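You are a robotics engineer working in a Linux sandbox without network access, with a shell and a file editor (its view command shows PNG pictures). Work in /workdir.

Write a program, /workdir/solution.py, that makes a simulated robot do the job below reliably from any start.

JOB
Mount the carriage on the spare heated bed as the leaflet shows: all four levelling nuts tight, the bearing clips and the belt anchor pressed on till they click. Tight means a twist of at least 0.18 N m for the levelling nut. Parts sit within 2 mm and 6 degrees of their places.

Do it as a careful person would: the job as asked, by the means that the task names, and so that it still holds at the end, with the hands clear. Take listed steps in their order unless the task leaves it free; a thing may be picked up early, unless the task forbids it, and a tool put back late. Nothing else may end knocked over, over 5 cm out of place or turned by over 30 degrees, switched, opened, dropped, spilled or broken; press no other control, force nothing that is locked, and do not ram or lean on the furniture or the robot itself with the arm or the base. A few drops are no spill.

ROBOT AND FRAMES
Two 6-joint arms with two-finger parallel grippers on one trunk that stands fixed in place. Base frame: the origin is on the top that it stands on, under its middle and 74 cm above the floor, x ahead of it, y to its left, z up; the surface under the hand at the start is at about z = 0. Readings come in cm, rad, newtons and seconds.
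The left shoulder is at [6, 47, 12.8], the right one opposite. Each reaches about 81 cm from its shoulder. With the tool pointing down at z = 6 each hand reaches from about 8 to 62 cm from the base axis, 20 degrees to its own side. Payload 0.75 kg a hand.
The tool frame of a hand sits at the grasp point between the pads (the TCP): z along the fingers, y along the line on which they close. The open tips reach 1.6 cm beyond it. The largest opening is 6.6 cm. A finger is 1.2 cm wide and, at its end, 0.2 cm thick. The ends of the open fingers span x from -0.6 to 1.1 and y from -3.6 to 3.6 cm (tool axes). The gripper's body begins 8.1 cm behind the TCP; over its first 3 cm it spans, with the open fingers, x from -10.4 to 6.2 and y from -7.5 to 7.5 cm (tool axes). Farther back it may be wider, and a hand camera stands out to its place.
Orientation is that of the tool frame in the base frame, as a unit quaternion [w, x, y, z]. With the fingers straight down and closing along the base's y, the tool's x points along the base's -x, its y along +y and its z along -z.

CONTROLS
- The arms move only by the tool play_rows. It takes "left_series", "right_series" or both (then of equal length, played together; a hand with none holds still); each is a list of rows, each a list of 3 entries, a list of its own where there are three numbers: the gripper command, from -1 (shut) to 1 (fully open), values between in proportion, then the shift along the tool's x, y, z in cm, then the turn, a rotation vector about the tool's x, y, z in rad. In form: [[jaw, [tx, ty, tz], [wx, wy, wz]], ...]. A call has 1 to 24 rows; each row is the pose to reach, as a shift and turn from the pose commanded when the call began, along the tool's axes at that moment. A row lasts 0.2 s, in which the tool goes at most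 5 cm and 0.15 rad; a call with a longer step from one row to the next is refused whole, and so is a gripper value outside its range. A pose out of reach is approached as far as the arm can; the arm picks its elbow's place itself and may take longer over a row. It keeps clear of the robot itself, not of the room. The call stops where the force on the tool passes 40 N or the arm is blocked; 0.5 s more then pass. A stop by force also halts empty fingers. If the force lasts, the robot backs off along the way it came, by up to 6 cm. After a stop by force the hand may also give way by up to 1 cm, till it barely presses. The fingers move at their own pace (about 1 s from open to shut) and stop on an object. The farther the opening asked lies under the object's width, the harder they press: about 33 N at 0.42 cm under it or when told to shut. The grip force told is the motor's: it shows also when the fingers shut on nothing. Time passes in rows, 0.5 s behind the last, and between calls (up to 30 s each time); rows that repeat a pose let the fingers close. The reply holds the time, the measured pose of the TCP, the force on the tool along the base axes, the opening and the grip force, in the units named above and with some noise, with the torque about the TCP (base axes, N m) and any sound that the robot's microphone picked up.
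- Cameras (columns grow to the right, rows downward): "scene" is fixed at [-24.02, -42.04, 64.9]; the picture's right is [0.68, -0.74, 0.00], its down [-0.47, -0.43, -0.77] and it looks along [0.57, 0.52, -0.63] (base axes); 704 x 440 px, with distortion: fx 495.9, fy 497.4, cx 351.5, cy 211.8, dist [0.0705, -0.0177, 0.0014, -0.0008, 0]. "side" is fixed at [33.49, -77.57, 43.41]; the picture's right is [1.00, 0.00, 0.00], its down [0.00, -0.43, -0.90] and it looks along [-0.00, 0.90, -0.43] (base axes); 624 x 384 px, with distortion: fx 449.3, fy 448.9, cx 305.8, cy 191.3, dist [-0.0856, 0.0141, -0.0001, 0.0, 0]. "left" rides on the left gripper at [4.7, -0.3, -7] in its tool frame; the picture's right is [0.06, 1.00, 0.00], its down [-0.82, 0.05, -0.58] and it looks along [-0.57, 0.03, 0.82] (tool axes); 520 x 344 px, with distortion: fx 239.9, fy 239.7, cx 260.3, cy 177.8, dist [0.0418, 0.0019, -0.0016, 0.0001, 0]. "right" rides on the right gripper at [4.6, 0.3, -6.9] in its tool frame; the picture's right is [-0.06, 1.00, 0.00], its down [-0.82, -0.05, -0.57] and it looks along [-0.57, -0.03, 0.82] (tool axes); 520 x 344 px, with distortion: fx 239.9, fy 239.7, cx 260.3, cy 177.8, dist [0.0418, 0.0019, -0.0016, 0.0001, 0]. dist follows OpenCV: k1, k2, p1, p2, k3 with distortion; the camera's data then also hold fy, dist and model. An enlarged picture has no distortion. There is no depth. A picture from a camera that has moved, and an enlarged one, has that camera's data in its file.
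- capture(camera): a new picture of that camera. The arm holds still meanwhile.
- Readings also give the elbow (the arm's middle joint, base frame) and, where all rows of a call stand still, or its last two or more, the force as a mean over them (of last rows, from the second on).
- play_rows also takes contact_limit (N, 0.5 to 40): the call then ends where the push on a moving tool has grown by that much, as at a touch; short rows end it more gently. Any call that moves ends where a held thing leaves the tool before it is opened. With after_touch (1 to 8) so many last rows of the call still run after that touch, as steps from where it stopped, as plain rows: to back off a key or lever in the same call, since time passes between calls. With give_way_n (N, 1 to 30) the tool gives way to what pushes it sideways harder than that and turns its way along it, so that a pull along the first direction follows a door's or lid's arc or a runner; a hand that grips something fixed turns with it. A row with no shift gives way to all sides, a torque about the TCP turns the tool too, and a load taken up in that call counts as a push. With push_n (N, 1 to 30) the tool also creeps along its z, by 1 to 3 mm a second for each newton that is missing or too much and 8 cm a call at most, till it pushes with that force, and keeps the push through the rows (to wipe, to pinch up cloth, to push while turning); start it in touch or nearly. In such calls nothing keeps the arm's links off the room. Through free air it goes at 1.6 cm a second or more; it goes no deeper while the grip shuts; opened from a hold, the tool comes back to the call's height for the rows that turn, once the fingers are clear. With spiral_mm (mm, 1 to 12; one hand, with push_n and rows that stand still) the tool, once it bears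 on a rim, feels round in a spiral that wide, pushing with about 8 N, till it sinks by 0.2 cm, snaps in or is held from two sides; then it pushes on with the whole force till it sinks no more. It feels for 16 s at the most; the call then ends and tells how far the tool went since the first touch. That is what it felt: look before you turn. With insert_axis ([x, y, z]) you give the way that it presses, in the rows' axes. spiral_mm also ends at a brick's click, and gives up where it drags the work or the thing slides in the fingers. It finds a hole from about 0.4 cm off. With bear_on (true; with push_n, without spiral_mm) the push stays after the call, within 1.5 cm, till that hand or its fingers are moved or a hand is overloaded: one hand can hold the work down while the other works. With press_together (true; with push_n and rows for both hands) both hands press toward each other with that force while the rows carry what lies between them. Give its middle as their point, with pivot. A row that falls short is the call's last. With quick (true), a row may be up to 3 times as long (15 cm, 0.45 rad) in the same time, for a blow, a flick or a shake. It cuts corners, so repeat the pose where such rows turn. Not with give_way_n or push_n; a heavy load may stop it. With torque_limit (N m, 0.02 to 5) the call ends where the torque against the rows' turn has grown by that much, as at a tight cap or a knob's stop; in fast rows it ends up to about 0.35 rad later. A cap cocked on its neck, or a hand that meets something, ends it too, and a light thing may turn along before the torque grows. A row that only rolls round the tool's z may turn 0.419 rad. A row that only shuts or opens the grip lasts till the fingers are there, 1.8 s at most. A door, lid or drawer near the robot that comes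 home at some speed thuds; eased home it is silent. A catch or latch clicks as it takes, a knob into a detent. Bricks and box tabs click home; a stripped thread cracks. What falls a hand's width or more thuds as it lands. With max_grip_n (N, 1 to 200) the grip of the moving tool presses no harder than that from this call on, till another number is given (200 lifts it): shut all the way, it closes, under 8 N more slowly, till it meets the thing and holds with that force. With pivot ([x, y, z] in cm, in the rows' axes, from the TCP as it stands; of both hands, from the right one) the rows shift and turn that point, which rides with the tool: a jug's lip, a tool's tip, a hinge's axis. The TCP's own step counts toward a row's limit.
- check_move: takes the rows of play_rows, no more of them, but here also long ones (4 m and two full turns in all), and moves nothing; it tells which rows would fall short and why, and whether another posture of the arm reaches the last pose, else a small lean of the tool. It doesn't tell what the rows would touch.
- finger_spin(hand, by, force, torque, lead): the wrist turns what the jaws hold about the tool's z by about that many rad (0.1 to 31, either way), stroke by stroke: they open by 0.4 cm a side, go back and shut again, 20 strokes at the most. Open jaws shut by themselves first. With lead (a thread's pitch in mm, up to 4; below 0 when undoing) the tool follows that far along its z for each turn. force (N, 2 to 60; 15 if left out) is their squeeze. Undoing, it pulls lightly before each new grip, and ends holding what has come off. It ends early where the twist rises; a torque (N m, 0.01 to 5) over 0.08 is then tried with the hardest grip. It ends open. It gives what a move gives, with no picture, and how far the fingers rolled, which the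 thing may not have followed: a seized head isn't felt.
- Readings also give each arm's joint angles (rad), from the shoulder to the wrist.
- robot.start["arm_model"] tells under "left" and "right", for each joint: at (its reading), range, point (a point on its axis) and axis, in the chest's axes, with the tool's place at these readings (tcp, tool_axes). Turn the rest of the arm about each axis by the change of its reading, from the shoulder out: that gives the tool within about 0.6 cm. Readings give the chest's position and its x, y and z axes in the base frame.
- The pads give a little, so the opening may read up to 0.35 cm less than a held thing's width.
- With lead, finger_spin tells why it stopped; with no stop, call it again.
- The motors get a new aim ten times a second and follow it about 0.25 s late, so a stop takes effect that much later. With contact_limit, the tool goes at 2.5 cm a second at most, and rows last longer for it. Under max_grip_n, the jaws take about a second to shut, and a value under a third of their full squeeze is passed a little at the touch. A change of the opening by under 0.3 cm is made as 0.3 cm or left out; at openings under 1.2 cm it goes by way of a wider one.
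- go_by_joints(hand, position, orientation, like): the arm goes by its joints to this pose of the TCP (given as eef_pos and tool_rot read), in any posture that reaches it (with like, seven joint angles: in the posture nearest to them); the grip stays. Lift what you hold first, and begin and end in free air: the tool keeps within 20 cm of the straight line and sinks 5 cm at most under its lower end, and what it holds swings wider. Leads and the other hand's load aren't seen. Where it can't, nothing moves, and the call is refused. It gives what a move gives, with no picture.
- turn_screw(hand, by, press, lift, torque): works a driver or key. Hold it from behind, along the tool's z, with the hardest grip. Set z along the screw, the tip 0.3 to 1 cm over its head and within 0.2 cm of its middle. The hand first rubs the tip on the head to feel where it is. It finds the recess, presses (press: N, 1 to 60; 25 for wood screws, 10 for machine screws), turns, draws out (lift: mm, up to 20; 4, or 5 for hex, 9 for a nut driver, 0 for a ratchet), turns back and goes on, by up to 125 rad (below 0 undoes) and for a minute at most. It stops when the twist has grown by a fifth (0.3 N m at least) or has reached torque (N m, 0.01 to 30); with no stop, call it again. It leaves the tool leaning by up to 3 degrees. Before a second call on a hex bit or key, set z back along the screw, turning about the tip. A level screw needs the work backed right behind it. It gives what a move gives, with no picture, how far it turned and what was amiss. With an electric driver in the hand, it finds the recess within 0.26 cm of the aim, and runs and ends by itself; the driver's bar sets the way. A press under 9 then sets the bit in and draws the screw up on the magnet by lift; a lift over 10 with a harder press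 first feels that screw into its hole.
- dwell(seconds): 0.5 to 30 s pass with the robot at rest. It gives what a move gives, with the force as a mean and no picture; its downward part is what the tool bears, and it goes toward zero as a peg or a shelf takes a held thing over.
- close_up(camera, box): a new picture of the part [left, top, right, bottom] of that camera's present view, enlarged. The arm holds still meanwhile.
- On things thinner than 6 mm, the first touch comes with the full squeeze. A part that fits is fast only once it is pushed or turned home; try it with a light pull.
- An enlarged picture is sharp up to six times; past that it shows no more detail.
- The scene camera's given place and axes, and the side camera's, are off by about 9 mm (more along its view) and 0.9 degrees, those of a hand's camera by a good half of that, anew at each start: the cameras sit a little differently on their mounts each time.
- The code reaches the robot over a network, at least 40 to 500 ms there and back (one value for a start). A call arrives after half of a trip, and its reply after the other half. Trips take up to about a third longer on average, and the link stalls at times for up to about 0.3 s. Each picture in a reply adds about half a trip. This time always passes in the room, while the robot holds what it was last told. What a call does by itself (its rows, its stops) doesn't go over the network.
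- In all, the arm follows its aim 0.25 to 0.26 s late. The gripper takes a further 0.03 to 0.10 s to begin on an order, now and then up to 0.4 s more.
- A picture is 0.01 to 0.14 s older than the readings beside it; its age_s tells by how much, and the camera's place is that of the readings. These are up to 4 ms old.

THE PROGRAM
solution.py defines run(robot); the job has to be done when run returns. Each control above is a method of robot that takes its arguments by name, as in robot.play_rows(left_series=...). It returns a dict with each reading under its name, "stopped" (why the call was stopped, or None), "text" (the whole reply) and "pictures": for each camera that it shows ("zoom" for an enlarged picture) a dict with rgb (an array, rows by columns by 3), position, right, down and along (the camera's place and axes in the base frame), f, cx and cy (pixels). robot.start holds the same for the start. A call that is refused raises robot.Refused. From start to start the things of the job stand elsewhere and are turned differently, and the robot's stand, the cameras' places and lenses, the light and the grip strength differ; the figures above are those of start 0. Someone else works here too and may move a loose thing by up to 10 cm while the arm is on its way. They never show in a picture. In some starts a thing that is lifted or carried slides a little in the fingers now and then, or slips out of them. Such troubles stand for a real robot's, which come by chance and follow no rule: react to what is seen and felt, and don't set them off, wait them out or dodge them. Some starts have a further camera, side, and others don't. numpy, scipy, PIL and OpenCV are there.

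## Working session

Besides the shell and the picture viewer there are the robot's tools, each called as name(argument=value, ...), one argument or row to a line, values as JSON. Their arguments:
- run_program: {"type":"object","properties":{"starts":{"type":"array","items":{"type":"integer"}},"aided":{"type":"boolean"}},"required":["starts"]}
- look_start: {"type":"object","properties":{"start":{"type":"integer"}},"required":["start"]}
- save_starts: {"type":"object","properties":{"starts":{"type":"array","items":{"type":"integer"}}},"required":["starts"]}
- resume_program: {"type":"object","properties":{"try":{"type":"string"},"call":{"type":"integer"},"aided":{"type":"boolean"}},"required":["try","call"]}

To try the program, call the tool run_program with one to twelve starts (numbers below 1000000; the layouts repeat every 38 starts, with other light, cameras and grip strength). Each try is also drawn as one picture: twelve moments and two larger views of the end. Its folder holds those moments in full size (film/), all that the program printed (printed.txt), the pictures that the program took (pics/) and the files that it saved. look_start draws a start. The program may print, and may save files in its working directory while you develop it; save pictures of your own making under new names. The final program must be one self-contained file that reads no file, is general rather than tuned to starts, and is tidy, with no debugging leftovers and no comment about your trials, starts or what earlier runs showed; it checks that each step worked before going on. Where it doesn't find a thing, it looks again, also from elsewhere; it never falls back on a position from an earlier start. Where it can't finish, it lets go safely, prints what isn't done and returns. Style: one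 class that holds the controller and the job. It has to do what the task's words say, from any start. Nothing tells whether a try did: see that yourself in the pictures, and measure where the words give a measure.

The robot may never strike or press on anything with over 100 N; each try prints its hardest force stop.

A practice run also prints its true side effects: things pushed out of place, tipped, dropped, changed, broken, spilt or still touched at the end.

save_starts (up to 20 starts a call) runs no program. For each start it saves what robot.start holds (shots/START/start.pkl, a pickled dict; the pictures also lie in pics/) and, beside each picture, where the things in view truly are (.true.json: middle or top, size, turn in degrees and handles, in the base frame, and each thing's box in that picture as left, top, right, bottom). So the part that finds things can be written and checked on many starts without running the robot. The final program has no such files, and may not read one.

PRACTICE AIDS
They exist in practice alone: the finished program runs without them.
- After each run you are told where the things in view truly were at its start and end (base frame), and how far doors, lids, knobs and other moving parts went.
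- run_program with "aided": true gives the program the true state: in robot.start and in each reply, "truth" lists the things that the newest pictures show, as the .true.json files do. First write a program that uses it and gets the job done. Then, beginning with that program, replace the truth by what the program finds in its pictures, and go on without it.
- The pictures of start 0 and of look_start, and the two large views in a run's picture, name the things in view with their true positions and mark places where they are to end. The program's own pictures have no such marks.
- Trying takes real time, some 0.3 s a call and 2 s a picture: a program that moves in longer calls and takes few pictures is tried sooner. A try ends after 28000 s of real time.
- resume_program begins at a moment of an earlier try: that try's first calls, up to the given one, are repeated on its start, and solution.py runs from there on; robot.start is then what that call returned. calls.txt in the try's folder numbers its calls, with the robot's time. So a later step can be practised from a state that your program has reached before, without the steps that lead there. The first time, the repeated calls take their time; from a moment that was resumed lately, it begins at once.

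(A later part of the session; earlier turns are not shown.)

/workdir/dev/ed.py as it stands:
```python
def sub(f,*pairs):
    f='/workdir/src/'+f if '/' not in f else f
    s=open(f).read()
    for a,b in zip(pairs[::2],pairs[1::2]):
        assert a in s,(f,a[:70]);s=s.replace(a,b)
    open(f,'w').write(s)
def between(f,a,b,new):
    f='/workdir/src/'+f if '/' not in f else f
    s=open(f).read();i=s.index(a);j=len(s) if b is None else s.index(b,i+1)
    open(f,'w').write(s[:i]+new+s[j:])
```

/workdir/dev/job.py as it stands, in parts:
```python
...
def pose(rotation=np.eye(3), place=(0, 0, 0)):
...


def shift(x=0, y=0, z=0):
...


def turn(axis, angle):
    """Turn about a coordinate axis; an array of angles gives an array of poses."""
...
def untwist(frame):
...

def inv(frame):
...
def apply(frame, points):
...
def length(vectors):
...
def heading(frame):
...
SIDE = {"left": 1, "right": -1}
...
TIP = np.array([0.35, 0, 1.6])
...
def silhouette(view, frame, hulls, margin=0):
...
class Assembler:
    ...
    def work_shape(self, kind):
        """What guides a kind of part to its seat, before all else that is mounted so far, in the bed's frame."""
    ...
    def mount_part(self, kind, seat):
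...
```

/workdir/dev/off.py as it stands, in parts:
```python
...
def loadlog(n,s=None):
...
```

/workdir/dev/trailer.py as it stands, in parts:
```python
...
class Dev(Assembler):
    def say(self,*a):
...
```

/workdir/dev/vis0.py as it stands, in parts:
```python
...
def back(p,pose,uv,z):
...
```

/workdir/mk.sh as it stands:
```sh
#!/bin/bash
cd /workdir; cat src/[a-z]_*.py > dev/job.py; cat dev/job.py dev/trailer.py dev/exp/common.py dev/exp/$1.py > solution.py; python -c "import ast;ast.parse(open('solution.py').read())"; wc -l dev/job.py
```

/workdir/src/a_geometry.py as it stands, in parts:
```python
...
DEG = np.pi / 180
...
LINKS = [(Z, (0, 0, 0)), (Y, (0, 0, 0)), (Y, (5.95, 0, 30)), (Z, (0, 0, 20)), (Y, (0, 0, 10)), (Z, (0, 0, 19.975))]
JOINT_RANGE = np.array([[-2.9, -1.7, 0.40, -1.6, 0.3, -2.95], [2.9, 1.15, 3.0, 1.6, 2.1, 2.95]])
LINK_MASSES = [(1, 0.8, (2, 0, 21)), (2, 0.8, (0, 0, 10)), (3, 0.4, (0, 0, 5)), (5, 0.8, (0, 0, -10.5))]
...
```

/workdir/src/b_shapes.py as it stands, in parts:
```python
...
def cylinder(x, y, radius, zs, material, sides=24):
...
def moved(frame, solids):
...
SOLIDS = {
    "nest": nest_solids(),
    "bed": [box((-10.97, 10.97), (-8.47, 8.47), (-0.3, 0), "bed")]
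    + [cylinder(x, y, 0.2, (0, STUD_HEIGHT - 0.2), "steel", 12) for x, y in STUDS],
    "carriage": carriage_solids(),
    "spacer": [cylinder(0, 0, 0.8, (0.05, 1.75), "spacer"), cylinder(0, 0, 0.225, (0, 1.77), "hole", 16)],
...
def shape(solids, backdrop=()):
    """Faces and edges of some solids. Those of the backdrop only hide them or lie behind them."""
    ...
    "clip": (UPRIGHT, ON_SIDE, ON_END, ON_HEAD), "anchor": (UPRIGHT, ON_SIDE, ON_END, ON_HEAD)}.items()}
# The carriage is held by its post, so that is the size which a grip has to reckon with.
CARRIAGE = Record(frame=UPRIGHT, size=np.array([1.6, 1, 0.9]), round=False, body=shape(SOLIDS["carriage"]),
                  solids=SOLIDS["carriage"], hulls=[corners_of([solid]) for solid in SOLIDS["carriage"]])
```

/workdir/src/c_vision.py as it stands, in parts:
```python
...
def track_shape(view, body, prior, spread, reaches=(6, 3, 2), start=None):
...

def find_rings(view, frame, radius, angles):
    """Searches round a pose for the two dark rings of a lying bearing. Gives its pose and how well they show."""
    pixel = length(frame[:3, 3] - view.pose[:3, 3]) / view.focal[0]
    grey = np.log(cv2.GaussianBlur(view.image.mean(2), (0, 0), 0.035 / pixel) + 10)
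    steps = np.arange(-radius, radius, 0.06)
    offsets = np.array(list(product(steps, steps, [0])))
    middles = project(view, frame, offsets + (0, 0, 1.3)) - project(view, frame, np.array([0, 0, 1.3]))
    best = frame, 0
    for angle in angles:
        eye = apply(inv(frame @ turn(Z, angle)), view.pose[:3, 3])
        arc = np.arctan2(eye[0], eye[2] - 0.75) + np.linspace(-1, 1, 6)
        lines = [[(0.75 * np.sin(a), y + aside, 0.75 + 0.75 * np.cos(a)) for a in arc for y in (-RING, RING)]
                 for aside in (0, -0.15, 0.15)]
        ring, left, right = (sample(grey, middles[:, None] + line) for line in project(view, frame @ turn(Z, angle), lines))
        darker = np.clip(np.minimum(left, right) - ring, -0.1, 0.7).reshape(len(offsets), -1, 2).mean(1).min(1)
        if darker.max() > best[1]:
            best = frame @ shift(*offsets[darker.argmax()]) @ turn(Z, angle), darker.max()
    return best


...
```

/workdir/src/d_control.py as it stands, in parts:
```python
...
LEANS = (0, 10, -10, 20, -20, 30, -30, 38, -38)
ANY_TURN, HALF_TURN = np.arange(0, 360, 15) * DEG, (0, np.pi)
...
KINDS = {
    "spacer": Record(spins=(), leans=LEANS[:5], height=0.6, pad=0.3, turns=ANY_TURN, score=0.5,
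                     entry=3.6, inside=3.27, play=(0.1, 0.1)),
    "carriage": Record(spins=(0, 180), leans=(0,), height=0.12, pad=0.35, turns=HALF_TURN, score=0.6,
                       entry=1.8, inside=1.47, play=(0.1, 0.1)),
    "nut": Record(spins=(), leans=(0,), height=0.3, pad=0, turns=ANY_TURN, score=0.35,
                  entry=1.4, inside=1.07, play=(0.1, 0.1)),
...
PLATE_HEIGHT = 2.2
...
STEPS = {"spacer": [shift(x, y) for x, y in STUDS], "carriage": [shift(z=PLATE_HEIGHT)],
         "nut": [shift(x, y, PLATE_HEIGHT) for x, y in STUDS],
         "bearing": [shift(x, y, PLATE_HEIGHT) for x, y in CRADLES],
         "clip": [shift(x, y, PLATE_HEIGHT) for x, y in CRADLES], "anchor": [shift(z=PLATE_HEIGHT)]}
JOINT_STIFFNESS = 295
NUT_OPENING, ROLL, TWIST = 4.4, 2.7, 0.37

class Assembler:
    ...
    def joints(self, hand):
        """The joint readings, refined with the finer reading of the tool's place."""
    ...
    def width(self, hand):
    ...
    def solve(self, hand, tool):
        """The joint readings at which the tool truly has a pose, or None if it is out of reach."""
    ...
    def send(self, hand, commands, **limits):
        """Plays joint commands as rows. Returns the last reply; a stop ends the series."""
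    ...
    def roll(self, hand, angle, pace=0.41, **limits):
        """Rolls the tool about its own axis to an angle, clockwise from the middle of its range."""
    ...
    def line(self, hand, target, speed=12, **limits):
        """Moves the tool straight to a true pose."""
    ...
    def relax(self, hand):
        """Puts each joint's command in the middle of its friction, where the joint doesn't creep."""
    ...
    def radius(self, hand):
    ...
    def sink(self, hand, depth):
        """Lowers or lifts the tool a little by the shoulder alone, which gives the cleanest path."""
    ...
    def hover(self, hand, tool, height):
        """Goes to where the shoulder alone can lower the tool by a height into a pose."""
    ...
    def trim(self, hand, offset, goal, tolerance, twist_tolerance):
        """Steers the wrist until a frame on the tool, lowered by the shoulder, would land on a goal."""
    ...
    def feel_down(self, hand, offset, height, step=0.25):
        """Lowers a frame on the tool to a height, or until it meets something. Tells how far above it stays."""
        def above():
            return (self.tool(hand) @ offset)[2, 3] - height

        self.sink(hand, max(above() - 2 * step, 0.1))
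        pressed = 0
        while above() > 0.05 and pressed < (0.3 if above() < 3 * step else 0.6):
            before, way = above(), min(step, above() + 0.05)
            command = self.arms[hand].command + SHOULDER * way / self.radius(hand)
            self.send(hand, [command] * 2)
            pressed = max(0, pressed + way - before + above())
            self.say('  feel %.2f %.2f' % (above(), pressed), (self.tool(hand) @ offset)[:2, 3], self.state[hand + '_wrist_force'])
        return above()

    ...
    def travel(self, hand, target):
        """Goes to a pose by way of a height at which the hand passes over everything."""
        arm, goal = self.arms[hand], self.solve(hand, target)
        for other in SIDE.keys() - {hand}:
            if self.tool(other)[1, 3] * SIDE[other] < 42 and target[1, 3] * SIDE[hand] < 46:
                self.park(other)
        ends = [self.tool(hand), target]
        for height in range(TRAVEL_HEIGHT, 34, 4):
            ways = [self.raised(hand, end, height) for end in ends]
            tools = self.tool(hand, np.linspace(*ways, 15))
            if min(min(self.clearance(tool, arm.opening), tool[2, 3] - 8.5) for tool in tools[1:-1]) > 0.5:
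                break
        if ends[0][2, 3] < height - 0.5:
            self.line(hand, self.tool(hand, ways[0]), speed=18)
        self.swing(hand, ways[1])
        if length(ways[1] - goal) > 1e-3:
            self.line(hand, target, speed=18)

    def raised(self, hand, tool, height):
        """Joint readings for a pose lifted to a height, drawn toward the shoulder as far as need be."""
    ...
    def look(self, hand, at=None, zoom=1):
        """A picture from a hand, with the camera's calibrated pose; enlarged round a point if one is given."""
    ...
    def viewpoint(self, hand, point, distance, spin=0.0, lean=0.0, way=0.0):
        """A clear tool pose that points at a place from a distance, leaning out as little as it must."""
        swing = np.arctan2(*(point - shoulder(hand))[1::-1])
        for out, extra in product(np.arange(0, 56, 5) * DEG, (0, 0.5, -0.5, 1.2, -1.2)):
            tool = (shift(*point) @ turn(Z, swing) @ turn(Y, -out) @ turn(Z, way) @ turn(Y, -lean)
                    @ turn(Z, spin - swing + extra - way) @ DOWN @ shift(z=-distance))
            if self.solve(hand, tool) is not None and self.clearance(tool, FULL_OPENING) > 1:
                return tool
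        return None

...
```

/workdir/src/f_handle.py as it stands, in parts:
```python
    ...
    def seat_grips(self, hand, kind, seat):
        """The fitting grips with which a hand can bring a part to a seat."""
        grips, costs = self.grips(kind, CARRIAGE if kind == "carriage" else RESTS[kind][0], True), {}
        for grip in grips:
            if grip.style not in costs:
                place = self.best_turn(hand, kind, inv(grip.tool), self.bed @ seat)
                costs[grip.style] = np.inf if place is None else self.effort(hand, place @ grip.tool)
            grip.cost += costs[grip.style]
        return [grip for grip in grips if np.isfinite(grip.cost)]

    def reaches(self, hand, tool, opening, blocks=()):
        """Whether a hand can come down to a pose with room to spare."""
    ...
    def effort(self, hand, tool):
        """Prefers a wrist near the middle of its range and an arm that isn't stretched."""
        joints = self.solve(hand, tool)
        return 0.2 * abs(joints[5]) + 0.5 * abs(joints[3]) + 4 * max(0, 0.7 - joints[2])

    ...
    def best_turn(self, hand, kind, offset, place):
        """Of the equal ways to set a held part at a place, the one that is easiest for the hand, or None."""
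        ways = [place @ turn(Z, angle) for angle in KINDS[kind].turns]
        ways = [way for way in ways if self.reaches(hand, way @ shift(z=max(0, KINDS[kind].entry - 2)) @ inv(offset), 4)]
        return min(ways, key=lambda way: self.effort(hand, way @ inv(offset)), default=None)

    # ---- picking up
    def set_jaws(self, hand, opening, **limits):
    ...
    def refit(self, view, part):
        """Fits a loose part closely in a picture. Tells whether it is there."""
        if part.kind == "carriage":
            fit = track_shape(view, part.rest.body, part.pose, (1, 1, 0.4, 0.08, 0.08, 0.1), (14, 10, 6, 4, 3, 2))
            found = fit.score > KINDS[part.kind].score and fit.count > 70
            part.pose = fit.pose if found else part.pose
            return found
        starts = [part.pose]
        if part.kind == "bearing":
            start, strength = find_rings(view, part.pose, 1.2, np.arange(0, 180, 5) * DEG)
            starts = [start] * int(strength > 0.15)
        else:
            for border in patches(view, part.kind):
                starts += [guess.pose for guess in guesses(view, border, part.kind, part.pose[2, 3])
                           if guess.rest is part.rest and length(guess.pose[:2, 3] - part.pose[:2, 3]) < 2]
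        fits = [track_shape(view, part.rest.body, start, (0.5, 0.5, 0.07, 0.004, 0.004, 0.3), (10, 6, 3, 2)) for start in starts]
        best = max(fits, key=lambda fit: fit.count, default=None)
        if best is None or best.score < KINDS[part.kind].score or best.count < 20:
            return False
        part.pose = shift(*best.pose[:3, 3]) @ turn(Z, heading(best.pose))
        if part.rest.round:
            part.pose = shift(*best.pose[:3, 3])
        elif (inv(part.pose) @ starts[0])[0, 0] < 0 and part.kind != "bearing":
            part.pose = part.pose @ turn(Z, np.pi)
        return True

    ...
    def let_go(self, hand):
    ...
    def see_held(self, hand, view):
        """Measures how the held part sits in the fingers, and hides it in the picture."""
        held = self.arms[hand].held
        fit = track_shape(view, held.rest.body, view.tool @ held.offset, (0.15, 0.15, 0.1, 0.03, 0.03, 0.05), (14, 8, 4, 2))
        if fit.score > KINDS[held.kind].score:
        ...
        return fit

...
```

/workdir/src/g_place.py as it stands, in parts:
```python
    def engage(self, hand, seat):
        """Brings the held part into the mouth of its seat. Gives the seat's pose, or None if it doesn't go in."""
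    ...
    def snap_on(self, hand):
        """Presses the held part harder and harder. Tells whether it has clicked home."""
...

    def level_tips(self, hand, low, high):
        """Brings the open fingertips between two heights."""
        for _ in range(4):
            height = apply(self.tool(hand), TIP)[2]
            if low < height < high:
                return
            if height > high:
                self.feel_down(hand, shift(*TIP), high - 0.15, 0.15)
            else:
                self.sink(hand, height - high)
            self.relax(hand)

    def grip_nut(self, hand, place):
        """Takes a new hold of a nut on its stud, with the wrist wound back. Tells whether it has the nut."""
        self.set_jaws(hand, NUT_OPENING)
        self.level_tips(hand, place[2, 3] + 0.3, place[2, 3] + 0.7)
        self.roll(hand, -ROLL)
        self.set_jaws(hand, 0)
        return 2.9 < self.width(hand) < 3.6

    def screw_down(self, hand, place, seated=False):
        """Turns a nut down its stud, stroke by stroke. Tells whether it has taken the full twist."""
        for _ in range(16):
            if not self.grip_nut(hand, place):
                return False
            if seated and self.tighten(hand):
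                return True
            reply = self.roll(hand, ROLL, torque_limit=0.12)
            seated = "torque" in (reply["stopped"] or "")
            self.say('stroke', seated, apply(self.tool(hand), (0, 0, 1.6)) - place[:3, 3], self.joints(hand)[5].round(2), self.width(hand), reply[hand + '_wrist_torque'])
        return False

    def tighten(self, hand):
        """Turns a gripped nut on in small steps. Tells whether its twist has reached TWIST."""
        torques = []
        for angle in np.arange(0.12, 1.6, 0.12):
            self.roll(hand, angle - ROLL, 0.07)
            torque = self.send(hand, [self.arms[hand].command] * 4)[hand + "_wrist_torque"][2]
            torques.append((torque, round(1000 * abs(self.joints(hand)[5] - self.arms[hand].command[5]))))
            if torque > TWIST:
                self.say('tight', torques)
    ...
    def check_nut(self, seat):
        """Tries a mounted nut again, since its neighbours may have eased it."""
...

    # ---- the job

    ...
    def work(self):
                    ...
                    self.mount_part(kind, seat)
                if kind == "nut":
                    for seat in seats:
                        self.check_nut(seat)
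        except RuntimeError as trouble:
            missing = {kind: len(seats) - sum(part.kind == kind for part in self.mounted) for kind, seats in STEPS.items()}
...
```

```bash
cd /workdir/dev; python - <<'E'
from ed import *
sub('b_shapes.py','''# The carriage is held by its post''','''TOOTH = np.array([(1.49, -0.22, 0.01), (1.7, -0.085, 0.01), (1.7, 0.085, 0.01), (1.49, 0.22, 0.01)]), np.array([0, 0, 0.98]), "nut"
TOOTH_ANGLE = 2 * np.pi / 14
TOOTHED_NUT = shape([cylinder(0, 0, 1.53, (0.011, 0.989), "nut", 28)] + SOLIDS["nut"][1:]
                    + [moved(turn(Z, k * TOOTH_ANGLE), [TOOTH])[0] for k in range(14)])
# The carriage is held by its post''')
sub('c_vision.py','''def find_rings(''','''def track_part(view, kind, body, prior, spread, reaches):
    """Fits a part. A nut is fitted as a disc first, and then by its teeth, however they stand."""
    fit = track_shape(view, body, prior, spread, reaches)
    if kind == "nut":
        spins = turn(Z, np.arange(4) * TOOTH_ANGLE / 4)
        fits = [track_shape(view, TOOTHED_NUT, prior @ spin, (*spread[:5], 0.2), (5, 3, 2), fit.pose @ spin) for spin in spins]
        fit = max(fits, key=lambda fit: fit.count)
        fit.pose = fit.pose @ turn(Z, -heading(inv(prior) @ fit.pose))
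    return fit


def find_rings(''')
sub('d_control.py','''    "nut": Record(spins=(), leans=(0,), height=0.3, pad=0, turns=ANY_TURN, score=0.35,''','''    "nut": Record(spins=(), leans=LEANS[:5], height=0.3, pad=0.3, turns=ANY_TURN, score=0.5,''',
'NUT_OPENING, ROLL, TWIST = 4.4, 2.7, 0.37','''# With the elbow bent less than this, the arm wanders up and down by itself.
STEADY_ELBOW = 0.8
NUT_OPENING, ROLL, TWIST = 5.0, 2.7, 0.31''',
'''        pressed = 0
        while above() > 0.05 and pressed < (0.3 if above() < 3 * step else 0.6):''','''        pressed, softness = 0, max(1, (self.radius(hand) / 46) ** 2)
        while above() > 0.05 and pressed < softness * (0.3 if above() < 3 * step else 0.6):''',
'''arm, goal = self.arms[hand], self.solve(hand, target)
        for other''','''arm, goal = self.arms[hand], self.raised(hand, target, 0)
        for other''',
'''            self.line(hand, target, speed=18)

    def raised''','''            self.line(hand, self.tool(hand, goal), speed=18)

    def raised''')
sub('f_handle.py','''                place = self.best_turn(hand, kind, inv(grip.tool), self.bed @ seat)
                costs[grip.style] = np.inf if place is None else self.effort(hand, place @ grip.tool)
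''','''                place = self.best_turn(hand, kind, inv(grip.tool), self.bed @ seat)
                steady = place is not None and self.solve(hand, place @ grip.tool)[2] > STEADY_ELBOW
                costs[grip.style] = self.effort(hand, place @ grip.tool) if steady else np.inf
''','''0.5 * abs(joints[3]) + 4 * max(0, 0.7 - joints[2])''','''0.5 * abs(joints[3]) + 5 * max(0, STEADY_ELBOW + 0.15 - joints[2])''',
'''        """Of the equal ways to set a held part at a place, the one that is easiest for the hand, or None."""
        ways = [place @ turn(Z, angle) for angle in KINDS[kind].turns]
        ways = [way for way in ways if self.reaches(hand, way @ shift(z=max(0, KINDS[kind].entry - 2)) @ inv(offset), 4)]
        return min(ways, key=lambda way: self.effort(hand, way @ inv(offset)), default=None)
''','''        """Of the equal ways to set a held part at a place, an easy one in which the camera faces the work, or None."""
        def cost(way):
            tool = way @ inv(offset)
            return self.effort(hand, tool) + 0.07 * tool[:2, 0] @ (self.bed[:2, 3] - place[:2, 3])

        ways = [place @ turn(Z, angle) for angle in KINDS[kind].turns]
        ways = [way for way in ways if self.reaches(hand, way @ shift(z=max(0, KINDS[kind].entry - 2)) @ inv(offset), 4)]
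        return min(ways, key=cost, default=None)
''','''fits = [track_shape(view, part.rest.body, start, (0.5,''','''fits = [track_part(view, part.kind, part.rest.body, start, (0.5,''',
'''fit = track_shape(view, held.rest.body, view.tool @ held.offset,''','''fit = track_part(view, held.kind, held.rest.body, view.tool @ held.offset,''')
between('g_place.py','    def level_tips(','    # ---- the job','''    def level_tips(self, hand, low, high):
        """Brings the open fingertips between two heights."""
        for _ in range(6):
            height = apply(self.tool(hand), TIP)[2]
            if low < height < high:
                return
            if height > high:
                self.feel_down(hand, shift(*TIP), high - 0.15, 0.15)
            else:
                self.sink(hand, height - min(high, low + 0.4))
            self.relax(hand)

    def grip_nut(self, hand, nut, place):
        """Takes a new hold of a nut on its stud, with the wrist wound back. Gives the nut's pose, or None."""
        for _ in range(6):
            self.set_jaws(hand, NUT_OPENING)
            plate = self.bed[2, 3] + PLATE_HEIGHT + (0.3 if self.joints(hand)[2] > STEADY_ELBOW else 0.7)
            self.level_tips(hand, plate, plate + 4)
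            if abs(self.joints(hand)[5] - SIDE[hand] * ROLL) > 0.05:
                self.roll(hand, -ROLL)
            seen = self.sight(hand, nut, place)
            if seen is None:
                continue
            place = shift(*seen[:3, 3])
            goal = shift(*seen[:2, 3], seen[2, 3] + 0.4) @ turn(Z, heading(self.tool(hand))) @ turn(X, np.pi)
            self.trim(hand, shift(0.28, 0, TIP[2]), goal, 0.1, 0.1)
            self.level_tips(hand, seen[2, 3] + 0.25, seen[2, 3] + 0.6)
            self.set_jaws(hand, 0)
            self.say('  grip', (inv(self.tool(hand)) @ place)[:3, 3], self.width(hand))
            if 3 < self.width(hand) < 3.5 and 0.17 < apply(self.tool(hand), TIP)[2] - seen[2, 3] < 0.68:
                return place
        return None

    def tighten(self, hand):
        """Turns a gripped nut on in small steps, up to TWIST. Gives the greatest twist that it has taken."""
        twists = []
        for angle in np.arange(0.12, 1.3, 0.12):
            self.roll(hand, angle - ROLL, 0.07)
            torque = self.send(hand, [self.arms[hand].command] * 4)[hand + "_wrist_torque"][2]
            lag = abs(self.joints(hand)[5] - self.arms[hand].command[5])
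            twists.append((torque + WRIST_STIFFNESS * lag) / 2 - WRIST_FRICTION)
            if twists[-1] > TWIST or twists[-1] < max(twists) - 0.2 or self.width(hand) < 3.1:
                break
        self.say('tighten', np.array(twists), torque, lag, self.width(hand))
        return max(twists)

    def screw_down(self, nut):
        """Turns a nut down its stud, stroke by stroke, with the hand that is less stretched there. Gives that hand."""
        place = self.bed @ nut.pose @ shift(z=0.4)
        grips = [grip for grip in self.grips("nut", nut.rest, True) if grip.style[0] == 0]
        options = [(hand, self.solve(hand, place @ grip.tool), place @ grip.tool) for hand, grip in product(SIDE, grips)]
        hand, _, tool = max((option for option in options if option[1] is not None),
                            key=lambda option: option[1][2] + SIDE[option[0]] * option[1][5] / 10)
        self.arms[hand].opening = NUT_OPENING
        self.travel(hand, shift(z=2.5) @ tool)
        self.hover(hand, tool, 1.2)
        seated = False
        for _ in range(20):
            place = self.grip_nut(hand, nut, place)
            if place is None:
                break
            if seated:
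                twist = self.tighten(hand)
                if twist > TWIST:
                    self.let_go(hand)
                    return hand
                seated = twist > 0.1
            else:
                reply = self.roll(hand, ROLL, torque_limit=0.12)
                seated = "torque" in (reply["stopped"] or "")
                self.say('stroke', seated, (inv(self.tool(hand)) @ place)[:3, 3], self.joints(hand)[5].round(2), self.width(hand), reply[hand + '_wrist_torque'])
        self.let_go(hand)
        raise RuntimeError("a nut does not get tight")

    def sight(self, hand, part, place):
        """Where a picture shows a part that should be on the work at about a place, or None."""
        view = self.look(hand, place[:3, 3], 1 if part.rest is CARRIAGE else 2)
        others = [solid for other in self.mounted if other is not part for solid in moved(inv(part.pose) @ other.pose, other.rest.solids)]
        body = shape(part.rest.solids, others + moved(inv(part.pose), SOLIDS["bed"]))
        fit = track_part(view, part.kind, body, place, (0.3, 0.3, 0.15, 0.03, 0.03, 0.03), (14, 8, 4, 2))
        self.say('sight', part.kind, '%.2f/%d' % (fit.score, fit.count), untwist(inv(self.bed @ part.pose) @ fit.pose) * [1, 1, 1, 57, 57, 57])
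        return fit.pose if fit.score > 0.7 * KINDS[part.kind].score and length(fit.pose[:3, 3] - place[:3, 3]) < 0.7 else None

    def fit_part(self, hand, seat):
        """Puts the held part in its seat and makes it fast. Tells whether that has worked."""
        held = self.arms[hand].held
        place = self.engage(hand, seat)
        if place is None:
            raise RuntimeError(f"a {held.kind} would not go in")
        done = True
        if held.kind in ("spacer", "carriage"):
            self.line(hand, place @ shift(z=0.5) @ inv(held.offset), speed=4)
        if held.kind in ("carriage", "nut"):
            self.say('down', self.feel_down(hand, held.offset, place[2, 3] - 0.3) - 0.3)
        if held.kind in ("clip", "anchor"):
            done = self.snap_on(hand)
        self.relax(hand)
        self.let_go(hand)
        part = Record(kind=held.kind, rest=held.rest, pose=seat)
        if held.kind == "nut":
            hand = self.screw_down(part)
        self.say('== fitted', held.kind, done, self.sight(hand, part, self.bed @ seat) is not None)
        self.mounted.append(part)
        return True

''')
sub('g_place.py','''                if kind == "nut":
                    for seat in seats:
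                        self.check_nut(seat)
''','')
sub('d_control.py','JOINT_STIFFNESS = 295','JOINT_STIFFNESS, WRIST_STIFFNESS, WRIST_FRICTION = 295, 13.3, 0.055')
E
grep -n "NOTE" ../runs/033_start9/dev.txt | cut -c1-330; python - <<'E'
from off import *
np.set_printoptions(precision=2)
for e in loadlog(33,9):
    if 'r' in e and 28<=e['n']<=42 and 'left_eef_pos' in e['r']:
        r=e['r'];print(e['n'],e['name'][:4],len(e['kw'].get('left_series',[])),np.array(r['left_eef_pos']),np.array(r['left_joint angles'])[[0,1,3,4,5,6]],r['left_wrist_force'],r['left_elbow'])
    if e.get('tag')=='follow' and 28<=e['n']<=42: print('   follow',e['q0'],e['path'][-1])
E
```

```text
28 play 13 [39.57 19.56 22.7 ] [ 0.69  0.24  1.26 -0.01  1.61  0.63] [6.6, -5.2, 2.3] [15.89, 38.8, 40.61]
   follow [ 0.55  0.68  0.53 -0.01  1.89  0.48] [ 0.69  0.23  1.27 -0.01  1.61  0.62]
30 play 8 [28.37 19.51 22.72] [ 0.89 -0.04  1.62 -0.01  1.53  0.82] [3.1, -4.9, 1.5] [9.0, 43.2, 43.02]
   follow [ 0.69  0.24  1.27 -0.01  1.61  0.63] [ 0.89 -0.04  1.62 -0.01  1.53  0.83]
32 play 15 [27.53 19.45 22.68] [ 0.92 -0.05  1.64 -0.01  1.52  0.01] [4.4, -6.2, 1.0] [8.6, 43.6, 43.12]
33 play 14 [26.18 19.44 22.69] [ 0.95 -0.08  1.67 -0.01  1.52 -1.67] [2.8, -6.0, 1.0] [8.0, 44.19, 43.21]
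34 play 14 [25.43 19.45 22.79] [ 0.96 -0.1   1.69 -0.01  1.51 -2.48] [4.5, -2.6, 1.8] [7.71, 44.61, 43.19]
   follow [ 0.89 -0.04  1.62 -0.01  1.53  0.82] [ 0.96 -0.1   1.68 -0.01  1.52 -2.49]
36 play 10 [14.2 11.3 23. ] [ 1.35 -0.01  1.57 -0.01  1.53 -2.6 ] [-1.3, 5.3, -3.0] [7.3, 41.31, 42.79]
   follow [ 0.96 -0.1   1.69 -0.01  1.51 -2.48] [ 1.35 -0.    1.57 -0.01  1.53 -2.6 ]
38 play 17 [23.26 19.83 24.45] [ 1.01 -0.15  1.68 -0.01  1.57 -1.75] [2.1, -5.1, 1.4] [6.82, 45.81, 43.41]
39 play 16 [28.32 32.6  25.67] [ 0.58 -0.33  1.82 -0.01  1.62 -0.68] [4.2, -2.5, 2.1] [2.61, 49.2, 43.09]
40 play 16 [27.49 41.96 25.73] [ 0.24 -0.48  1.93 -0.01  1.65  0.17] [5.1, -1.4, 1.7] [-2.21, 48.99, 42.2]
   follow [ 1.35 -0.01  1.57 -0.01  1.53 -2.6 ] [ 0.24 -0.47  1.92 -0.01  1.65  0.17]
42 play 0 [27.44 41.98 25.7 ] [ 0.24 -0.48  1.93 -0.01  1.65  0.17] [3.9, -0.6, 0.4] [-2.21, 48.99, 42.2]
```

```bash
cd /workdir/dev; grep -n "NOTE" ../runs/033_start5/dev.txt | cut -c1-430 | head; python - <<'E'
from off import *
np.set_printoptions(precision=2)
for e in loadlog(33,5):
    if 'r' in e and 28<=e['n']<=44 and 'left_eef_pos' in e['r']:
        r=e['r'];print(e['n'],e['name'][:4],len(e['kw'].get('left_series',[])),np.array(r['left_eef_pos']),np.array(r['left_joint angles'])[[0,1,3,4,5,6]],r['left_wrist_force'],r['left_elbow'])
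    if e.get('tag')=='follow' and 28<=e['n']<=44: print('   follow',e['q0'],e['path'][-1])
E
```

```text
1:[34 70s] NOTE play_rows {'left hand out of reach, approached as far as the arm can': "row 16 (row 16: the arm would meet the robot's body; short by 0.6 cm and 0.035 rad)"}
2:[35 70s] NOTE play_rows {'left hand out of reach, approached as far as the arm can': "row 1 (row 1: the arm would meet the robot's body; short by 0.8 cm and 0.07 rad)"}
3:[37 72s] NOTE play_rows {'stopped': 'stopped in row 6 (left hand): the force on the tool passed its limit at 40 N (the readings are from after the stop); the commanded pose is now the measured one'}
29 play 10 [38.8  30.16 22.79] [ 0.48  0.05  1.51 -0.02  1.6   0.5 ] [6.7, -3.3, 2.9] [12.51, 43.62, 42.5]
   follow [ 0.38  0.41  0.99 -0.02  1.76  0.39] [ 0.48  0.04  1.52 -0.02  1.6   0.5 ]
31 play 8 [27.9  30.27 22.88] [ 0.67 -0.26  1.85 -0.02  1.58  0.68] [4.9, -4.0, 2.9] [4.51, 48.2, 43.29]
   follow [ 0.48  0.05  1.51 -0.02  1.6   0.5 ] [ 0.67 -0.27  1.85 -0.02  1.58  0.68]
33 play 20 [25.62 47.68 19.88] [-0.01 -0.38  2.07 -0.02  1.69  0.53] [5.4, 0.3, 1.8] [0.5, 46.9, 42.9]
34 play 20 [ 6.93 51.6  15.8 ] [-1.3  -0.61  2.48 -0.02  1.9   0.25] [1.6, 5.1, 0.6] [2.7, 35.19, 40.81]
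35 play 20 [ 6.92 51.58 15.8 ] [-1.3  -0.61  2.48 -0.02  1.9   0.25] [2.2, 4.0, 0.5] [2.7, 35.19, 40.81]
   follow [ 0.67 -0.26  1.85 -0.02  1.58  0.68] [-2.41 -0.79  2.83 -0.02  2.08 -0.  ]
37 play 19 [ 6.67 55.73 18.92] [-0.95 -0.56  2.35 -0.25  1.95  0.24] [4.6, 0.1, 3.2] [-0.17, 38.2, 41.41]
38 go_b 0 [ 6.66 55.72 18.91] [-0.95 -0.56  2.35 -0.24  1.95  0.25] [-1.4, -3.7, -1.0] [-0.17, 38.2, 41.41]
   follow [-1.3  -0.61  2.48 -0.02  1.9   0.25] [ 0.24 -0.47  1.92 -0.02  1.71  0.25]
40 play 12 [14.89 53.76 21.33] [-0.41 -0.63  2.21 -0.14  1.88  0.24] [0.4, 0.7, -2.0] [-5.7, 41.9, 40.61]
41 play 12 [19.66 44.34 25.96] [ 0.22 -0.71  2.06 -0.02  1.81  0.23] [1.2, 0.6, -1.4] [-8.71, 50.29, 39.41]
   follow [-0.95 -0.55  2.34 -0.25  1.95  0.25] [ 0.22 -0.71  2.06 -0.02  1.81  0.23]
43 play 0 [19.69 44.25 26.08] [ 0.22 -0.71  2.06 -0.02  1.81  0.23] [0.5, 0.4, -1.5] [-8.71, 50.29, 39.41]
44 play 0 [19.72 44.23 26.19] [ 0.22 -0.71  2.06 -0.02  1.81  0.23] [1.1, 0.5, -1.0] [-8.71, 50.29, 39.41]
   follow [-0.   -0.27  1.95 -0.    1.45 -0.  ] [ 1.22  0.86  0.55 -0.    1.44  0.  ]
```

```bash
cd /workdir/dev; python - <<'E'
from ed import *
sub('a_geometry.py','[[-2.9, -1.7, 0.40, -1.6, 0.3, -2.95], [2.9, 1.15,','[[-1.0, -1.7, 0.40, -1.6, 0.3, -2.95], [2.2, 1.15,')
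sub('d_control.py','''product(np.arange(0, 56, 5) * DEG, (0, 0.5, -0.5, 1.2, -1.2)):''','''product(sorted(np.arange(-25, 56, 5) * DEG, key=abs), (0, 0.5, -0.5, 1.2, -1.2)):''',
'''"""A clear tool pose that points at a place from a distance, leaning out as little as it must."""''','''"""A clear tool pose that points at a place from a distance, leaning as little as it must, or None."""''')
E
cd /workdir; cat > dev/exp/e4.py <<'E'
RESUME='/workdir/runs/021_start0/snap_carriage.pkl'
def experiment(j):
    j.robot.n=240
    for s in STEPS['nut']: j.mount_part('nut',s)
E
./mk.sh e4; cat runs/021_start0/dev.txt | tail -3
```

```text
1610 dev/job.py
[236 405s]   feel 0.05 0.13 [34.25  8.23] [-1.2, 2.5, 1.1]
[237 406s]   feel 0.06 0.24 [34.25  8.23] [-1.2, 1.8, 5.4]
[238 407s]   feel 0.05 0.33 [34.25  8.23] [0.7, 1.6, 8.5]
```

resume_program(
  try="021_start0",
  call=240,
)

```text
start 0: the program ran to its end; ended at 1372 s after 563 calls; force stops 0; side effects: none; picture: runs/035_start0/film.png
truly, at the start (base frame, cm): bed carriage middle [35.9, 36.7, 1.9], turned 180.0 degrees; silicone spacer middle [19.2, -1.1, 0.9], turned 89.0 degrees; linear bearing middle [22.8, -21.1, 0.7], turned 86.0 degrees; silicone spacer middle [45.9, -17.6, 0.9], turned 175.0 degrees; linear bearing middle [41.6, -12.2, 0.7], turned 26.0 degrees; silicone spacer middle [8.8, -14.0, 0.9], turned -115.0 degrees; linear bearing middle [48.3, 18.5, 0.7], turned -29.0 degrees; silicone spacer middle [23.2, -14.0, 0.9], turned -141.0 degrees; linear bearing middle [55.9, -11.7, 0.7], turned 67.0 degrees; levelling nut middle [48.4, 0.2, 0.5], turned -101.0 degrees; levelling nut middle [21.1, -31.1, 0.5], turned 8.0 degrees; levelling nut middle [54.4, -17.6, 0.5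], turned 127.0 degrees; levelling nut middle [46.4, -23.8, 0.5], turned -53.0 degrees; bearing clip middle [17.3, 3.2, 1.0], turned -65.0 degrees; bearing clip middle [22.3, -7.3, 1.0], turned -76.0 degrees; bearing clip middle [19.1, -16.5, 1.0], turned -76.0 degrees
truly, at the end (base frame, cm): bed carriage middle [34.7, 8.1, 3.5], turned 90.0 degrees; silicone spacer middle [42.3, 18.1, 2.0], turned 112.0 degrees; linear bearing middle [22.8, -21.1, 0.7], turned 86.0 degrees; silicone spacer middle [27.2, -2.0, 2.0], turned -172.0 degrees; linear bearing middle [41.6, -12.2, 0.7], turned 26.0 degrees; silicone spacer middle [42.3, -1.9, 2.0], turned -142.0 degrees; linear bearing middle [48.3, 18.5, 0.7], turned -29.0 degrees; silicone spacer middle [27.2, 18.1, 2.0], turned -128.0 degrees; linear bearing middle [55.9, -11.7, 0.7], turned 67.0 degrees; levelling nut middle [27.3, 18.1, 3.8], turned -118.0 degrees; levelling nut middle [27.2, -1.9, 3.8], turned -39.0 degrees; levelling nut middle [42.3, 18.1, 3.8], turned 105.0 degrees; levelling nut middle [42.2, -1.9, 3.8], turned -32.0 degrees; bearing clip middle [17.3, 3.2, 1.0], turned -65.0 degrees; bearing clip middle [22.3, -7.3, 1.0], turned -76.0 degrees; bearing clip middle [19.1, -16.5, 1.0], turned -76.0 degrees
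press None stops None
```

```bash
cd /workdir; cat runs/035_start0/printed.txt | tail; grep -v '  trim\|  feel' runs/035_start0/dev.txt | cut -c1-200
```

```text
press None stops None
[256 437s] picked nut [ 45.9  -23.72   0.04] [ 0.18 -0.02  1.89] 3.26
[261 445s] gauge 0.93 0.72/133 [-0.05  0.16  0.04  0.02 -0.24  0.11] [ 0.22 -0.01  1.89] [7.34 4.81]
[264 448s] gauge 0.94 0.73/140 [-0.07  0.13  0.01 -0.31  0.2   0.29] [ 0.21 -0.01  1.91] [6.97 4.87]
[265 448s] gauge 0.93 0.73/107 [-0.03  0.15  0.03 -0.3   0.21  0.26] [ 0.2 -0.   1.9] [7.34 4.7 ]
[277 466s] stop 0.69 [0. 0.] [-0.03  0.05 -0.69]
[280 470s] down 0.31881207205090184
[292 490s] sight nut 0.92/262 [-0.11  0.16  0.4   0.4   0.31 -0.  ]
[297 497s]   grip [0.29 0.04 1.76] 3.23
[301 501s] sight nut 0.90/268 [ -0.04   0.1    0.44   0.1    0.69 -89.59]
[307 511s]   grip [ 0.38 -0.04  1.86] 3.23
[308 516s] stroke False [ 0.37 -0.01  1.83] 2.69 3.2 [-0.06, 0.2, 0.03]
[313 523s] sight nut 0.89/262 [ -0.1    0.12   0.37   0.32   0.59 -89.59]
[317 530s]   grip [ 0.2  -0.03  2.02] 3.26
[318 533s] stroke False [ 0.2  -0.02  2.11] 2.7 3.26 [0.15, -0.47, 0.03]
[321 538s] sight nut 0.92/273 [ -0.09   0.09   0.33   0.33   0.45 -89.59]
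[329 550s]   grip [0.22 0.06 2.16] 3.26
[330 553s] stroke False [0.22 0.01 2.15] 2.69 3.26 [-0.02, -0.28, 0.03]
[333 558s] sight nut 0.91/269 [ -0.08   0.13   0.23   0.16   0.51 -89.59]
[334 560s]   grip [0.32 0.02 2.29] 3.2
[336 562s] sight nut 0.93/276 [ -0.08   0.12   0.25   0.11   0.5  -89.59]
[340 568s]   grip [ 0.27 -0.02  2.06] 3.2
[341 571s] stroke False [ 0.22 -0.02  2.2 ] 2.69 3.2 [0.04, 0.18, 0.02]
[344 576s] sight nut 0.89/263 [ -0.06   0.1    0.22  -0.01   0.43 -89.59]
[345 578s]   grip [ 0.18 -0.02  2.16] 3.26
[346 582s] stroke False [0.22 0.04 2.08] 2.69 3.23 [0.13, 0.1, 0.07]
[349 587s] sight nut 0.91/264 [ -0.08   0.11   0.15   0.08   0.18 -89.59]
[352 592s]   grip [ 0.21 -0.03  2.19] 3.26
[353 595s] stroke False [ 0.23 -0.    2.11] 2.7 3.26 [-0.05, 0.29, 0.05]
[356 600s] sight nut 0.89/265 [ -0.09   0.13   0.07   0.25   0.7  -89.59]
[358 604s]   grip [ 0.21 -0.01  2.16] 3.23
[359 608s] stroke False [ 0.23 -0.    2.22] 2.69 3.2 [0.14, -0.38, 0.12]
[362 612s] sight nut 0.89/268 [ -0.1    0.1    0.01   0.17   0.79 -89.59]
[363 614s]   grip [0.34 0.02 2.02] 3.23
[365 617s] stroke True [0.4  0.02 2.02] -2.43 3.2 [0.0, -0.15, -0.12]
[370 622s] sight nut 0.92/270 [ -0.07   0.06  -0.     0.22   0.6  -89.59]
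[376 631s]   grip [ 0.34 -0.    2.07] 3.26
[386 645s] tighten [0.11 0.12 0.18 0.23 0.32] 0.37 0.028000000000000025 3.26
[389 648s] sight nut 0.93/230 [-0.09  0.11  0.05  0.49 -0.23  0.  ]
[389 648s] == fitted nut True True
[408 688s] picked nut [48.    0.34  0.18] [0.45 0.09 1.95] 3.26
[414 698s] gauge 0.89 0.81/90 [-0.1   0.08 -0.01  0.27  0.26 -0.18] [0.57 0.   2.03] [  4.79 -18.94]
[417 702s] gauge 0.93 0.75/100 [-0.15 -0.07 -0.09  0.18  0.17 -0.26] [ 0.56 -0.    2.05] [  4.82 -18.62]
[418 702s] gauge 0.80 0.68/146 [-0.15 -0.04 -0.09  0.17  0.17 -0.27] [0.52 0.02 2.09] [  4.36 -18.67]
[426 714s] stop 1.55 [0. 0.] [-0.64  0.07 -1.42]
[429 717s] gauge 0.93 0.75/101 [-0.16 -0.08 -0.09  0.14  0.22 -0.25] [0.55 0.   2.06] [  4.62 -18.75]
[430 717s] gauge 0.82 0.67/147 [-0.16 -0.05 -0.09  0.13  0.22 -0.27] [0.52 0.02 2.09] [  4.31 -18.75]
[436 727s] stop 0.99 [-0.02  0.  ] [-0.17 -0.09 -0.99]
[440 732s] down 0.5741962086852495
[451 751s] sight nut 0.89/282 [-0.06  0.04  0.52  0.47 -0.47  0.  ]
[457 760s]   grip [0.25 0.08 2.07] 3.26
[458 766s] stroke False [ 0.1  -0.03  2.1 ] -2.69 3.26 [-0.25, 0.14, 0.05]
[461 771s] sight nut 0.87/277 [ -0.09  -0.06   0.45   0.55  -0.06 -89.59]
[462 773s]   grip [ 0.12 -0.05  2.17] 3.2
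[463 778s] stroke False [ 0.17 -0.01  2.16] -2.69 3.2 [-0.39, 0.14, 0.07]
[466 783s] sight nut 0.87/273 [ -0.1   -0.01   0.39   0.73   0.07 -89.59]
[470 789s]   grip [0.1  0.03 2.01] 3.26
[471 792s] stroke False [ 0.08 -0.02  1.99] -2.69 3.26 [-0.29, 0.15, 0.05]
[474 798s] sight nut 0.84/263 [ -0.08  -0.07   0.35   0.4   -0.3  -89.59]
[478 804s]   grip [ 0.24 -0.04  2.07] 3.26
[479 809s] stroke False [ 0.29 -0.04  2.08] -2.69 3.26 [-0.28, 0.08, 0.02]
[482 814s] sight nut 0.83/260 [ -0.11   0.01   0.29   0.85   0.26 -89.59]
[483 816s]   grip [0.24 0.04 2.17] 3.23
[484 820s] stroke False [0.15 0.05 2.16] -2.69 3.2 [-0.2, 0.28, 0.05]
[487 825s] sight nut 0.85/258 [ -0.11  -0.01   0.23   0.26  -0.34 -89.59]
[491 832s]   grip [0.17 0.01 2.08] 3.23
[492 836s] stroke False [0.16 0.03 2.09] -2.69 3.23 [-0.36, 0.06, 0.02]
[495 842s] sight nut 0.85/265 [ -0.11  -0.     0.16   0.62  -0.07 -89.59]
[497 845s]   grip [0.18 0.03 2.19] 3.26
[499 851s] stroke True [0.15 0.07 2.19] -2.52 3.26 [-0.06, 0.08, -0.15]
[502 856s] sight nut 0.85/264 [ -0.08  -0.03   0.1    0.43  -0.23 -89.59]
[508 865s]   grip [0.36 0.01 2.  ] 3.26
[524 887s] tighten [0.12 0.1  0.18 0.19 0.25 0.09 0.3  0.35] 0.44 0.027999999999999803 3.2
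[527 890s] sight nut 0.91/225 [ 0.02  0.07  0.11 -0.55 -0.91 -0.  ]
[527 890s] == fitted nut True True
[542 916s] picked nut [ 20.6  -30.85   0.12] [ 0.39 -0.1   2.02] 3.23
[547 926s] gauge 0.98 0.90/132 [ 0.2   0.2   0.08 -0.02  0.01 -0.02] [0.39 0.   2.07] [-0.23 -0.24]
[550 929s] gauge 0.99 0.83/118 [ 0.26  0.17  0.   -0.1  -0.15  0.17] [0.38 0.   2.07] [-0.33 -0.29]
[551 929s] gauge 0.94 0.69/93 [ 0.2   0.17 -0.01 -0.09 -0.17  0.17] [0.36 0.01 2.08] [-0.05 -0.63]
[556 937s] stop 1.51 [0. 0.] [-0.17  0.03 -1.51]
[559 940s] gauge 0.99 0.84/109 [ 0.27  0.17  0.03  0.05 -0.3   0.11] [0.38 0.   2.08] [-0.18 -0.39]
[560 940s] gauge 0.96 0.68/95 [ 0.2   0.17  0.02  0.05 -0.31  0.12] [0.36 0.01 2.08] [-0.09 -0.5 ]
[569 953s] stop 0.83 [0. 0.] [ 0.13 -0.07 -0.83]
[573 958s] down 0.5467330694420609
[583 976s] sight nut 0.94/271 [ 0.01  0.1   0.46  0.4   0.44 -0.  ]
[589 985s]   grip [0.27 0.   1.92] 3.26
[590 990s] stroke False [ 0.19 -0.03  1.94] 2.7 3.26 [0.03, -0.31, 0.06]
[593 995s] sight nut 0.88/266 [  0.05   0.09   0.43  -0.05   0.75 -89.59]
[594 997s]   grip [ 0.28 -0.06  1.97] 3.2
[595 1002s] stroke False [ 0.23 -0.01  1.98] 2.69 3.2 [0.16, -0.35, 0.01]
[598 1007s] sight nut 0.90/269 [  0.11   0.09   0.37  -0.06   0.43 -89.59]
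[599 1009s]   grip [ 0.28 -0.09  2.04] 3.26
[600 1014s] stroke False [ 0.32 -0.02  2.08] 2.69 3.26 [0.11, -0.4, 0.06]
[603 1020s] sight nut 0.94/280 [  0.07   0.09   0.32   0.08   0.45 -89.59]
[604 1021s]   grip [ 0.22 -0.02  2.2 ] 3.26
[605 1027s] stroke False [ 0.17 -0.02  2.21] 2.7 3.26 [0.02, -0.28, 0.05]
[608 1032s] sight nut 0.92/273 [  0.09   0.11   0.26   0.05   0.64 -89.59]
[612 1038s]   grip [ 0.47 -0.02  2.07] 3.23
[613 1043s] stroke False [ 0.35 -0.03  2.01] 2.69 3.2 [-0.03, -0.17, 0.06]
[616 1048s] sight nut 0.88/266 [  0.15   0.08   0.19  -0.15   0.41 -89.59]
[618 1052s]   grip [ 0.22 -0.    2.1 ] 3.26
[619 1057s] stroke False [ 0.23 -0.    2.14] 2.69 3.23 [0.21, -0.44, 0.1]
[622 1062s] sight nut 0.91/274 [  0.06   0.06   0.13  -0.     0.51 -89.59]
[623 1064s]   grip [0.18 0.06 2.2 ] 3.26
[624 1068s] stroke False [ 0.07 -0.    2.22] 2.7 3.26 [0.12, -0.16, 0.06]
[627 1073s] sight nut 0.91/273 [  0.13   0.11   0.09   0.31   0.63 -89.59]
[632 1080s]   grip [0.15 0.   2.08] 3.23
[634 1082s] stroke True [ 0.12 -0.08  2.09] -2.48 3.2 [0.3, 0.11, -0.22]
[637 1084s] sight nut 0.89/262 [  0.1    0.02   0.07  -0.11   0.58 -89.59]
[639 1088s]   grip [0.16 0.01 2.14] 3.26
[651 1104s] tighten [0.15 0.17 0.19 0.08 0.26 0.36] 0.45 0.028999999999999693 3.2
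[654 1108s] sight nut 0.95/237 [0.03 0.06 0.07 0.31 0.03 0.  ]
[654 1108s] == fitted nut True True
[667 1131s] picked nut [ 53.83 -17.56   0.04] [ 0.25 -0.09  1.98] 3.26
[696 1183s] picked nut [14.18 -2.1   0.19] [0.21 0.01 1.83] 3.23
[701 1193s] gauge 0.84 0.75/106 [-0.02  0.17  0.01 -0.08  0.36  0.01] [ 0.26 -0.01  1.83] [0.63 0.39]
[704 1196s] gauge 0.88 0.77/131 [ 0.01  0.13  0.02 -0.05  0.39  0.04] [ 0.27 -0.02  1.82] [0.8 0.1]
[705 1196s] gauge 0.79 0.43/46 [-0.07  0.1   0.02 -0.04  0.38  0.03] [ 0.22 -0.    1.88] [0.62 0.05]
[709 1203s] stop 1.49 [0. 0.] [ 0.09  0.04 -1.48]
[712 1205s] gauge 0.84 0.72/119 [ 0.02  0.11  0.01 -0.11  0.43  0.12] [ 0.27 -0.01  1.83] [0.78 0.22]
[713 1205s] gauge 0.77 0.39/35 [-0.08  0.1   0.02 -0.11  0.42  0.1 ] [0.22 0.01 1.88] [0.01 0.21]
[722 1219s] stop 0.90 [ 0.   -0.04] [-0.01  0.02 -0.9 ]
[726 1224s] down 0.5057157797556513
[739 1248s] sight nut 0.89/281 [ 0.06  0.11  0.48  0.17 -0.6   0.  ]
[744 1256s]   grip [ 0.35 -0.    2.  ] 3.26
[745 1261s] stroke False [0.2  0.04 2.11] -2.7 3.23 [0.27, -0.02, 0.03]
[748 1266s] sight nut 0.87/273 [  0.06  -0.     0.41   0.69  -0.35 -89.59]
[751 1271s]   grip [ 0.21 -0.    2.08] 3.2
[752 1276s] stroke False [ 0.25 -0.01  2.12] -2.7 3.2 [0.38, 0.15, 0.03]
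[755 1281s] sight nut 0.88/277 [  0.05   0.02   0.36   0.65  -0.39 -89.59]
[756 1283s]   grip [0.27 0.03 2.18] 3.26
[757 1287s] stroke False [ 0.26 -0.    2.2 ] -2.69 3.26 [0.13, 0.17, 0.07]
[760 1292s] sight nut 0.86/273 [  0.08   0.     0.32   0.61  -0.36 -89.59]
[764 1298s]   grip [0.25 0.01 2.08] 3.26
[765 1303s] stroke False [ 0.22 -0.02  2.06] -2.7 3.26 [-0.04, 0.26, 0.01]
[768 1309s] sight nut 0.83/265 [  0.04   0.     0.25   0.51  -0.42 -89.59]
[769 1311s]   grip [0.19 0.01 2.13] 3.2
[770 1317s] stroke False [0.22 0.03 2.12] -2.7 3.2 [0.05, 0.24, 0.04]
[773 1322s] sight nut 0.86/262 [  0.05   0.07   0.18   0.92  -0.38 -89.59]
[777 1328s]   grip [0.28 0.02 1.96] 3.26
[778 1331s] stroke False [0.22 0.04 1.97] -2.7 3.26 [0.24, 0.16, 0.05]
[781 1336s] sight nut 0.86/266 [  0.06   0.01   0.12   0.75  -0.29 -89.59]
[782 1339s]   grip [0.23 0.01 2.04] 3.26
[784 1345s] stroke True [ 0.25 -0.02  2.03] -2.65 3.26 [0.08, 0.11, -0.12]
[787 1350s] sight nut 0.87/266 [  0.04   0.04   0.08   0.6   -0.38 -89.59]
[790 1355s]   grip [0.24 0.05 2.12] 3.23
[800 1369s] tighten [0.12 0.18 0.24 0.29 0.41] 0.43 0.03799999999999981 3.23
[803 1372s] sight nut 0.93/229 [ 0.05  0.1   0.12  0.1  -0.75 -0.  ]
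[803 1372s] == fitted nut True True
```

```bash
cd /workdir/dev; python - <<'E'
from ed import *
between('g_place.py','    def sight(','    def fit_part','''    def sight(self, view, part, place):
        """Where a picture shows a part that should be on the work at about a place, or None."""
        others = [solid for other in self.mounted if other is not part for solid in moved(inv(part.pose) @ other.pose, other.rest.solids)]
        body = shape(part.rest.solids, others + moved(inv(part.pose), SOLIDS["bed"]))
        fit = track_part(view, part.kind, body, place, (0.3, 0.3, 0.15, 0.03, 0.03, 0.03), (14, 8, 4, 2))
        self.say('sight', part.kind, '%.2f/%d' % (fit.score, fit.count), untwist(inv(self.bed @ part.pose) @ fit.pose) * [1, 1, 1, 57, 57, 57])
        return fit.pose if fit.score > 0.7 * KINDS[part.kind].score and length(fit.pose[:3, 3] - place[:3, 3]) < 0.7 else None

    def misfit(self, hand, part):
        """The shift and turn of a part from its seat, from a picture that shows it and the work; None if it isn't there."""
        seat = self.bed @ part.pose
        view = self.look(hand, seat[:3, 3], 1 if part.rest is CARRIAGE else 1.5)
        seen = self.sight(view, part, seat)
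        if seen is None:
            return None
        view.free = view.free & ~silhouette(view, seen, part.rest.hulls, 4)
        work = track_shape(view, self.work_shape(part.kind), self.bed, (0.3, 0.3, 0.15, 0.01, 0.01, 0.01), (10, 6, 3, 2))
        error = untwist(inv((work.pose if work.score > 0.5 else self.bed) @ part.pose) @ seen)
        self.say('misfit', part.kind, '%.2f/%d' % (work.score, work.count), error * [1, 1, 1, 57, 57, 57])
        return error

''')
sub('g_place.py','''seen = self.sight(hand, nut, place)''','''seen = self.sight(self.look(hand, place[:3, 3], 2), nut, place)''',
'''self.sight(hand, part, self.bed @ seat) is not None)''','''self.misfit(hand, part) is not None)''')
E
cd /workdir; ./mk.sh full
```

```text
1622 dev/job.py
```

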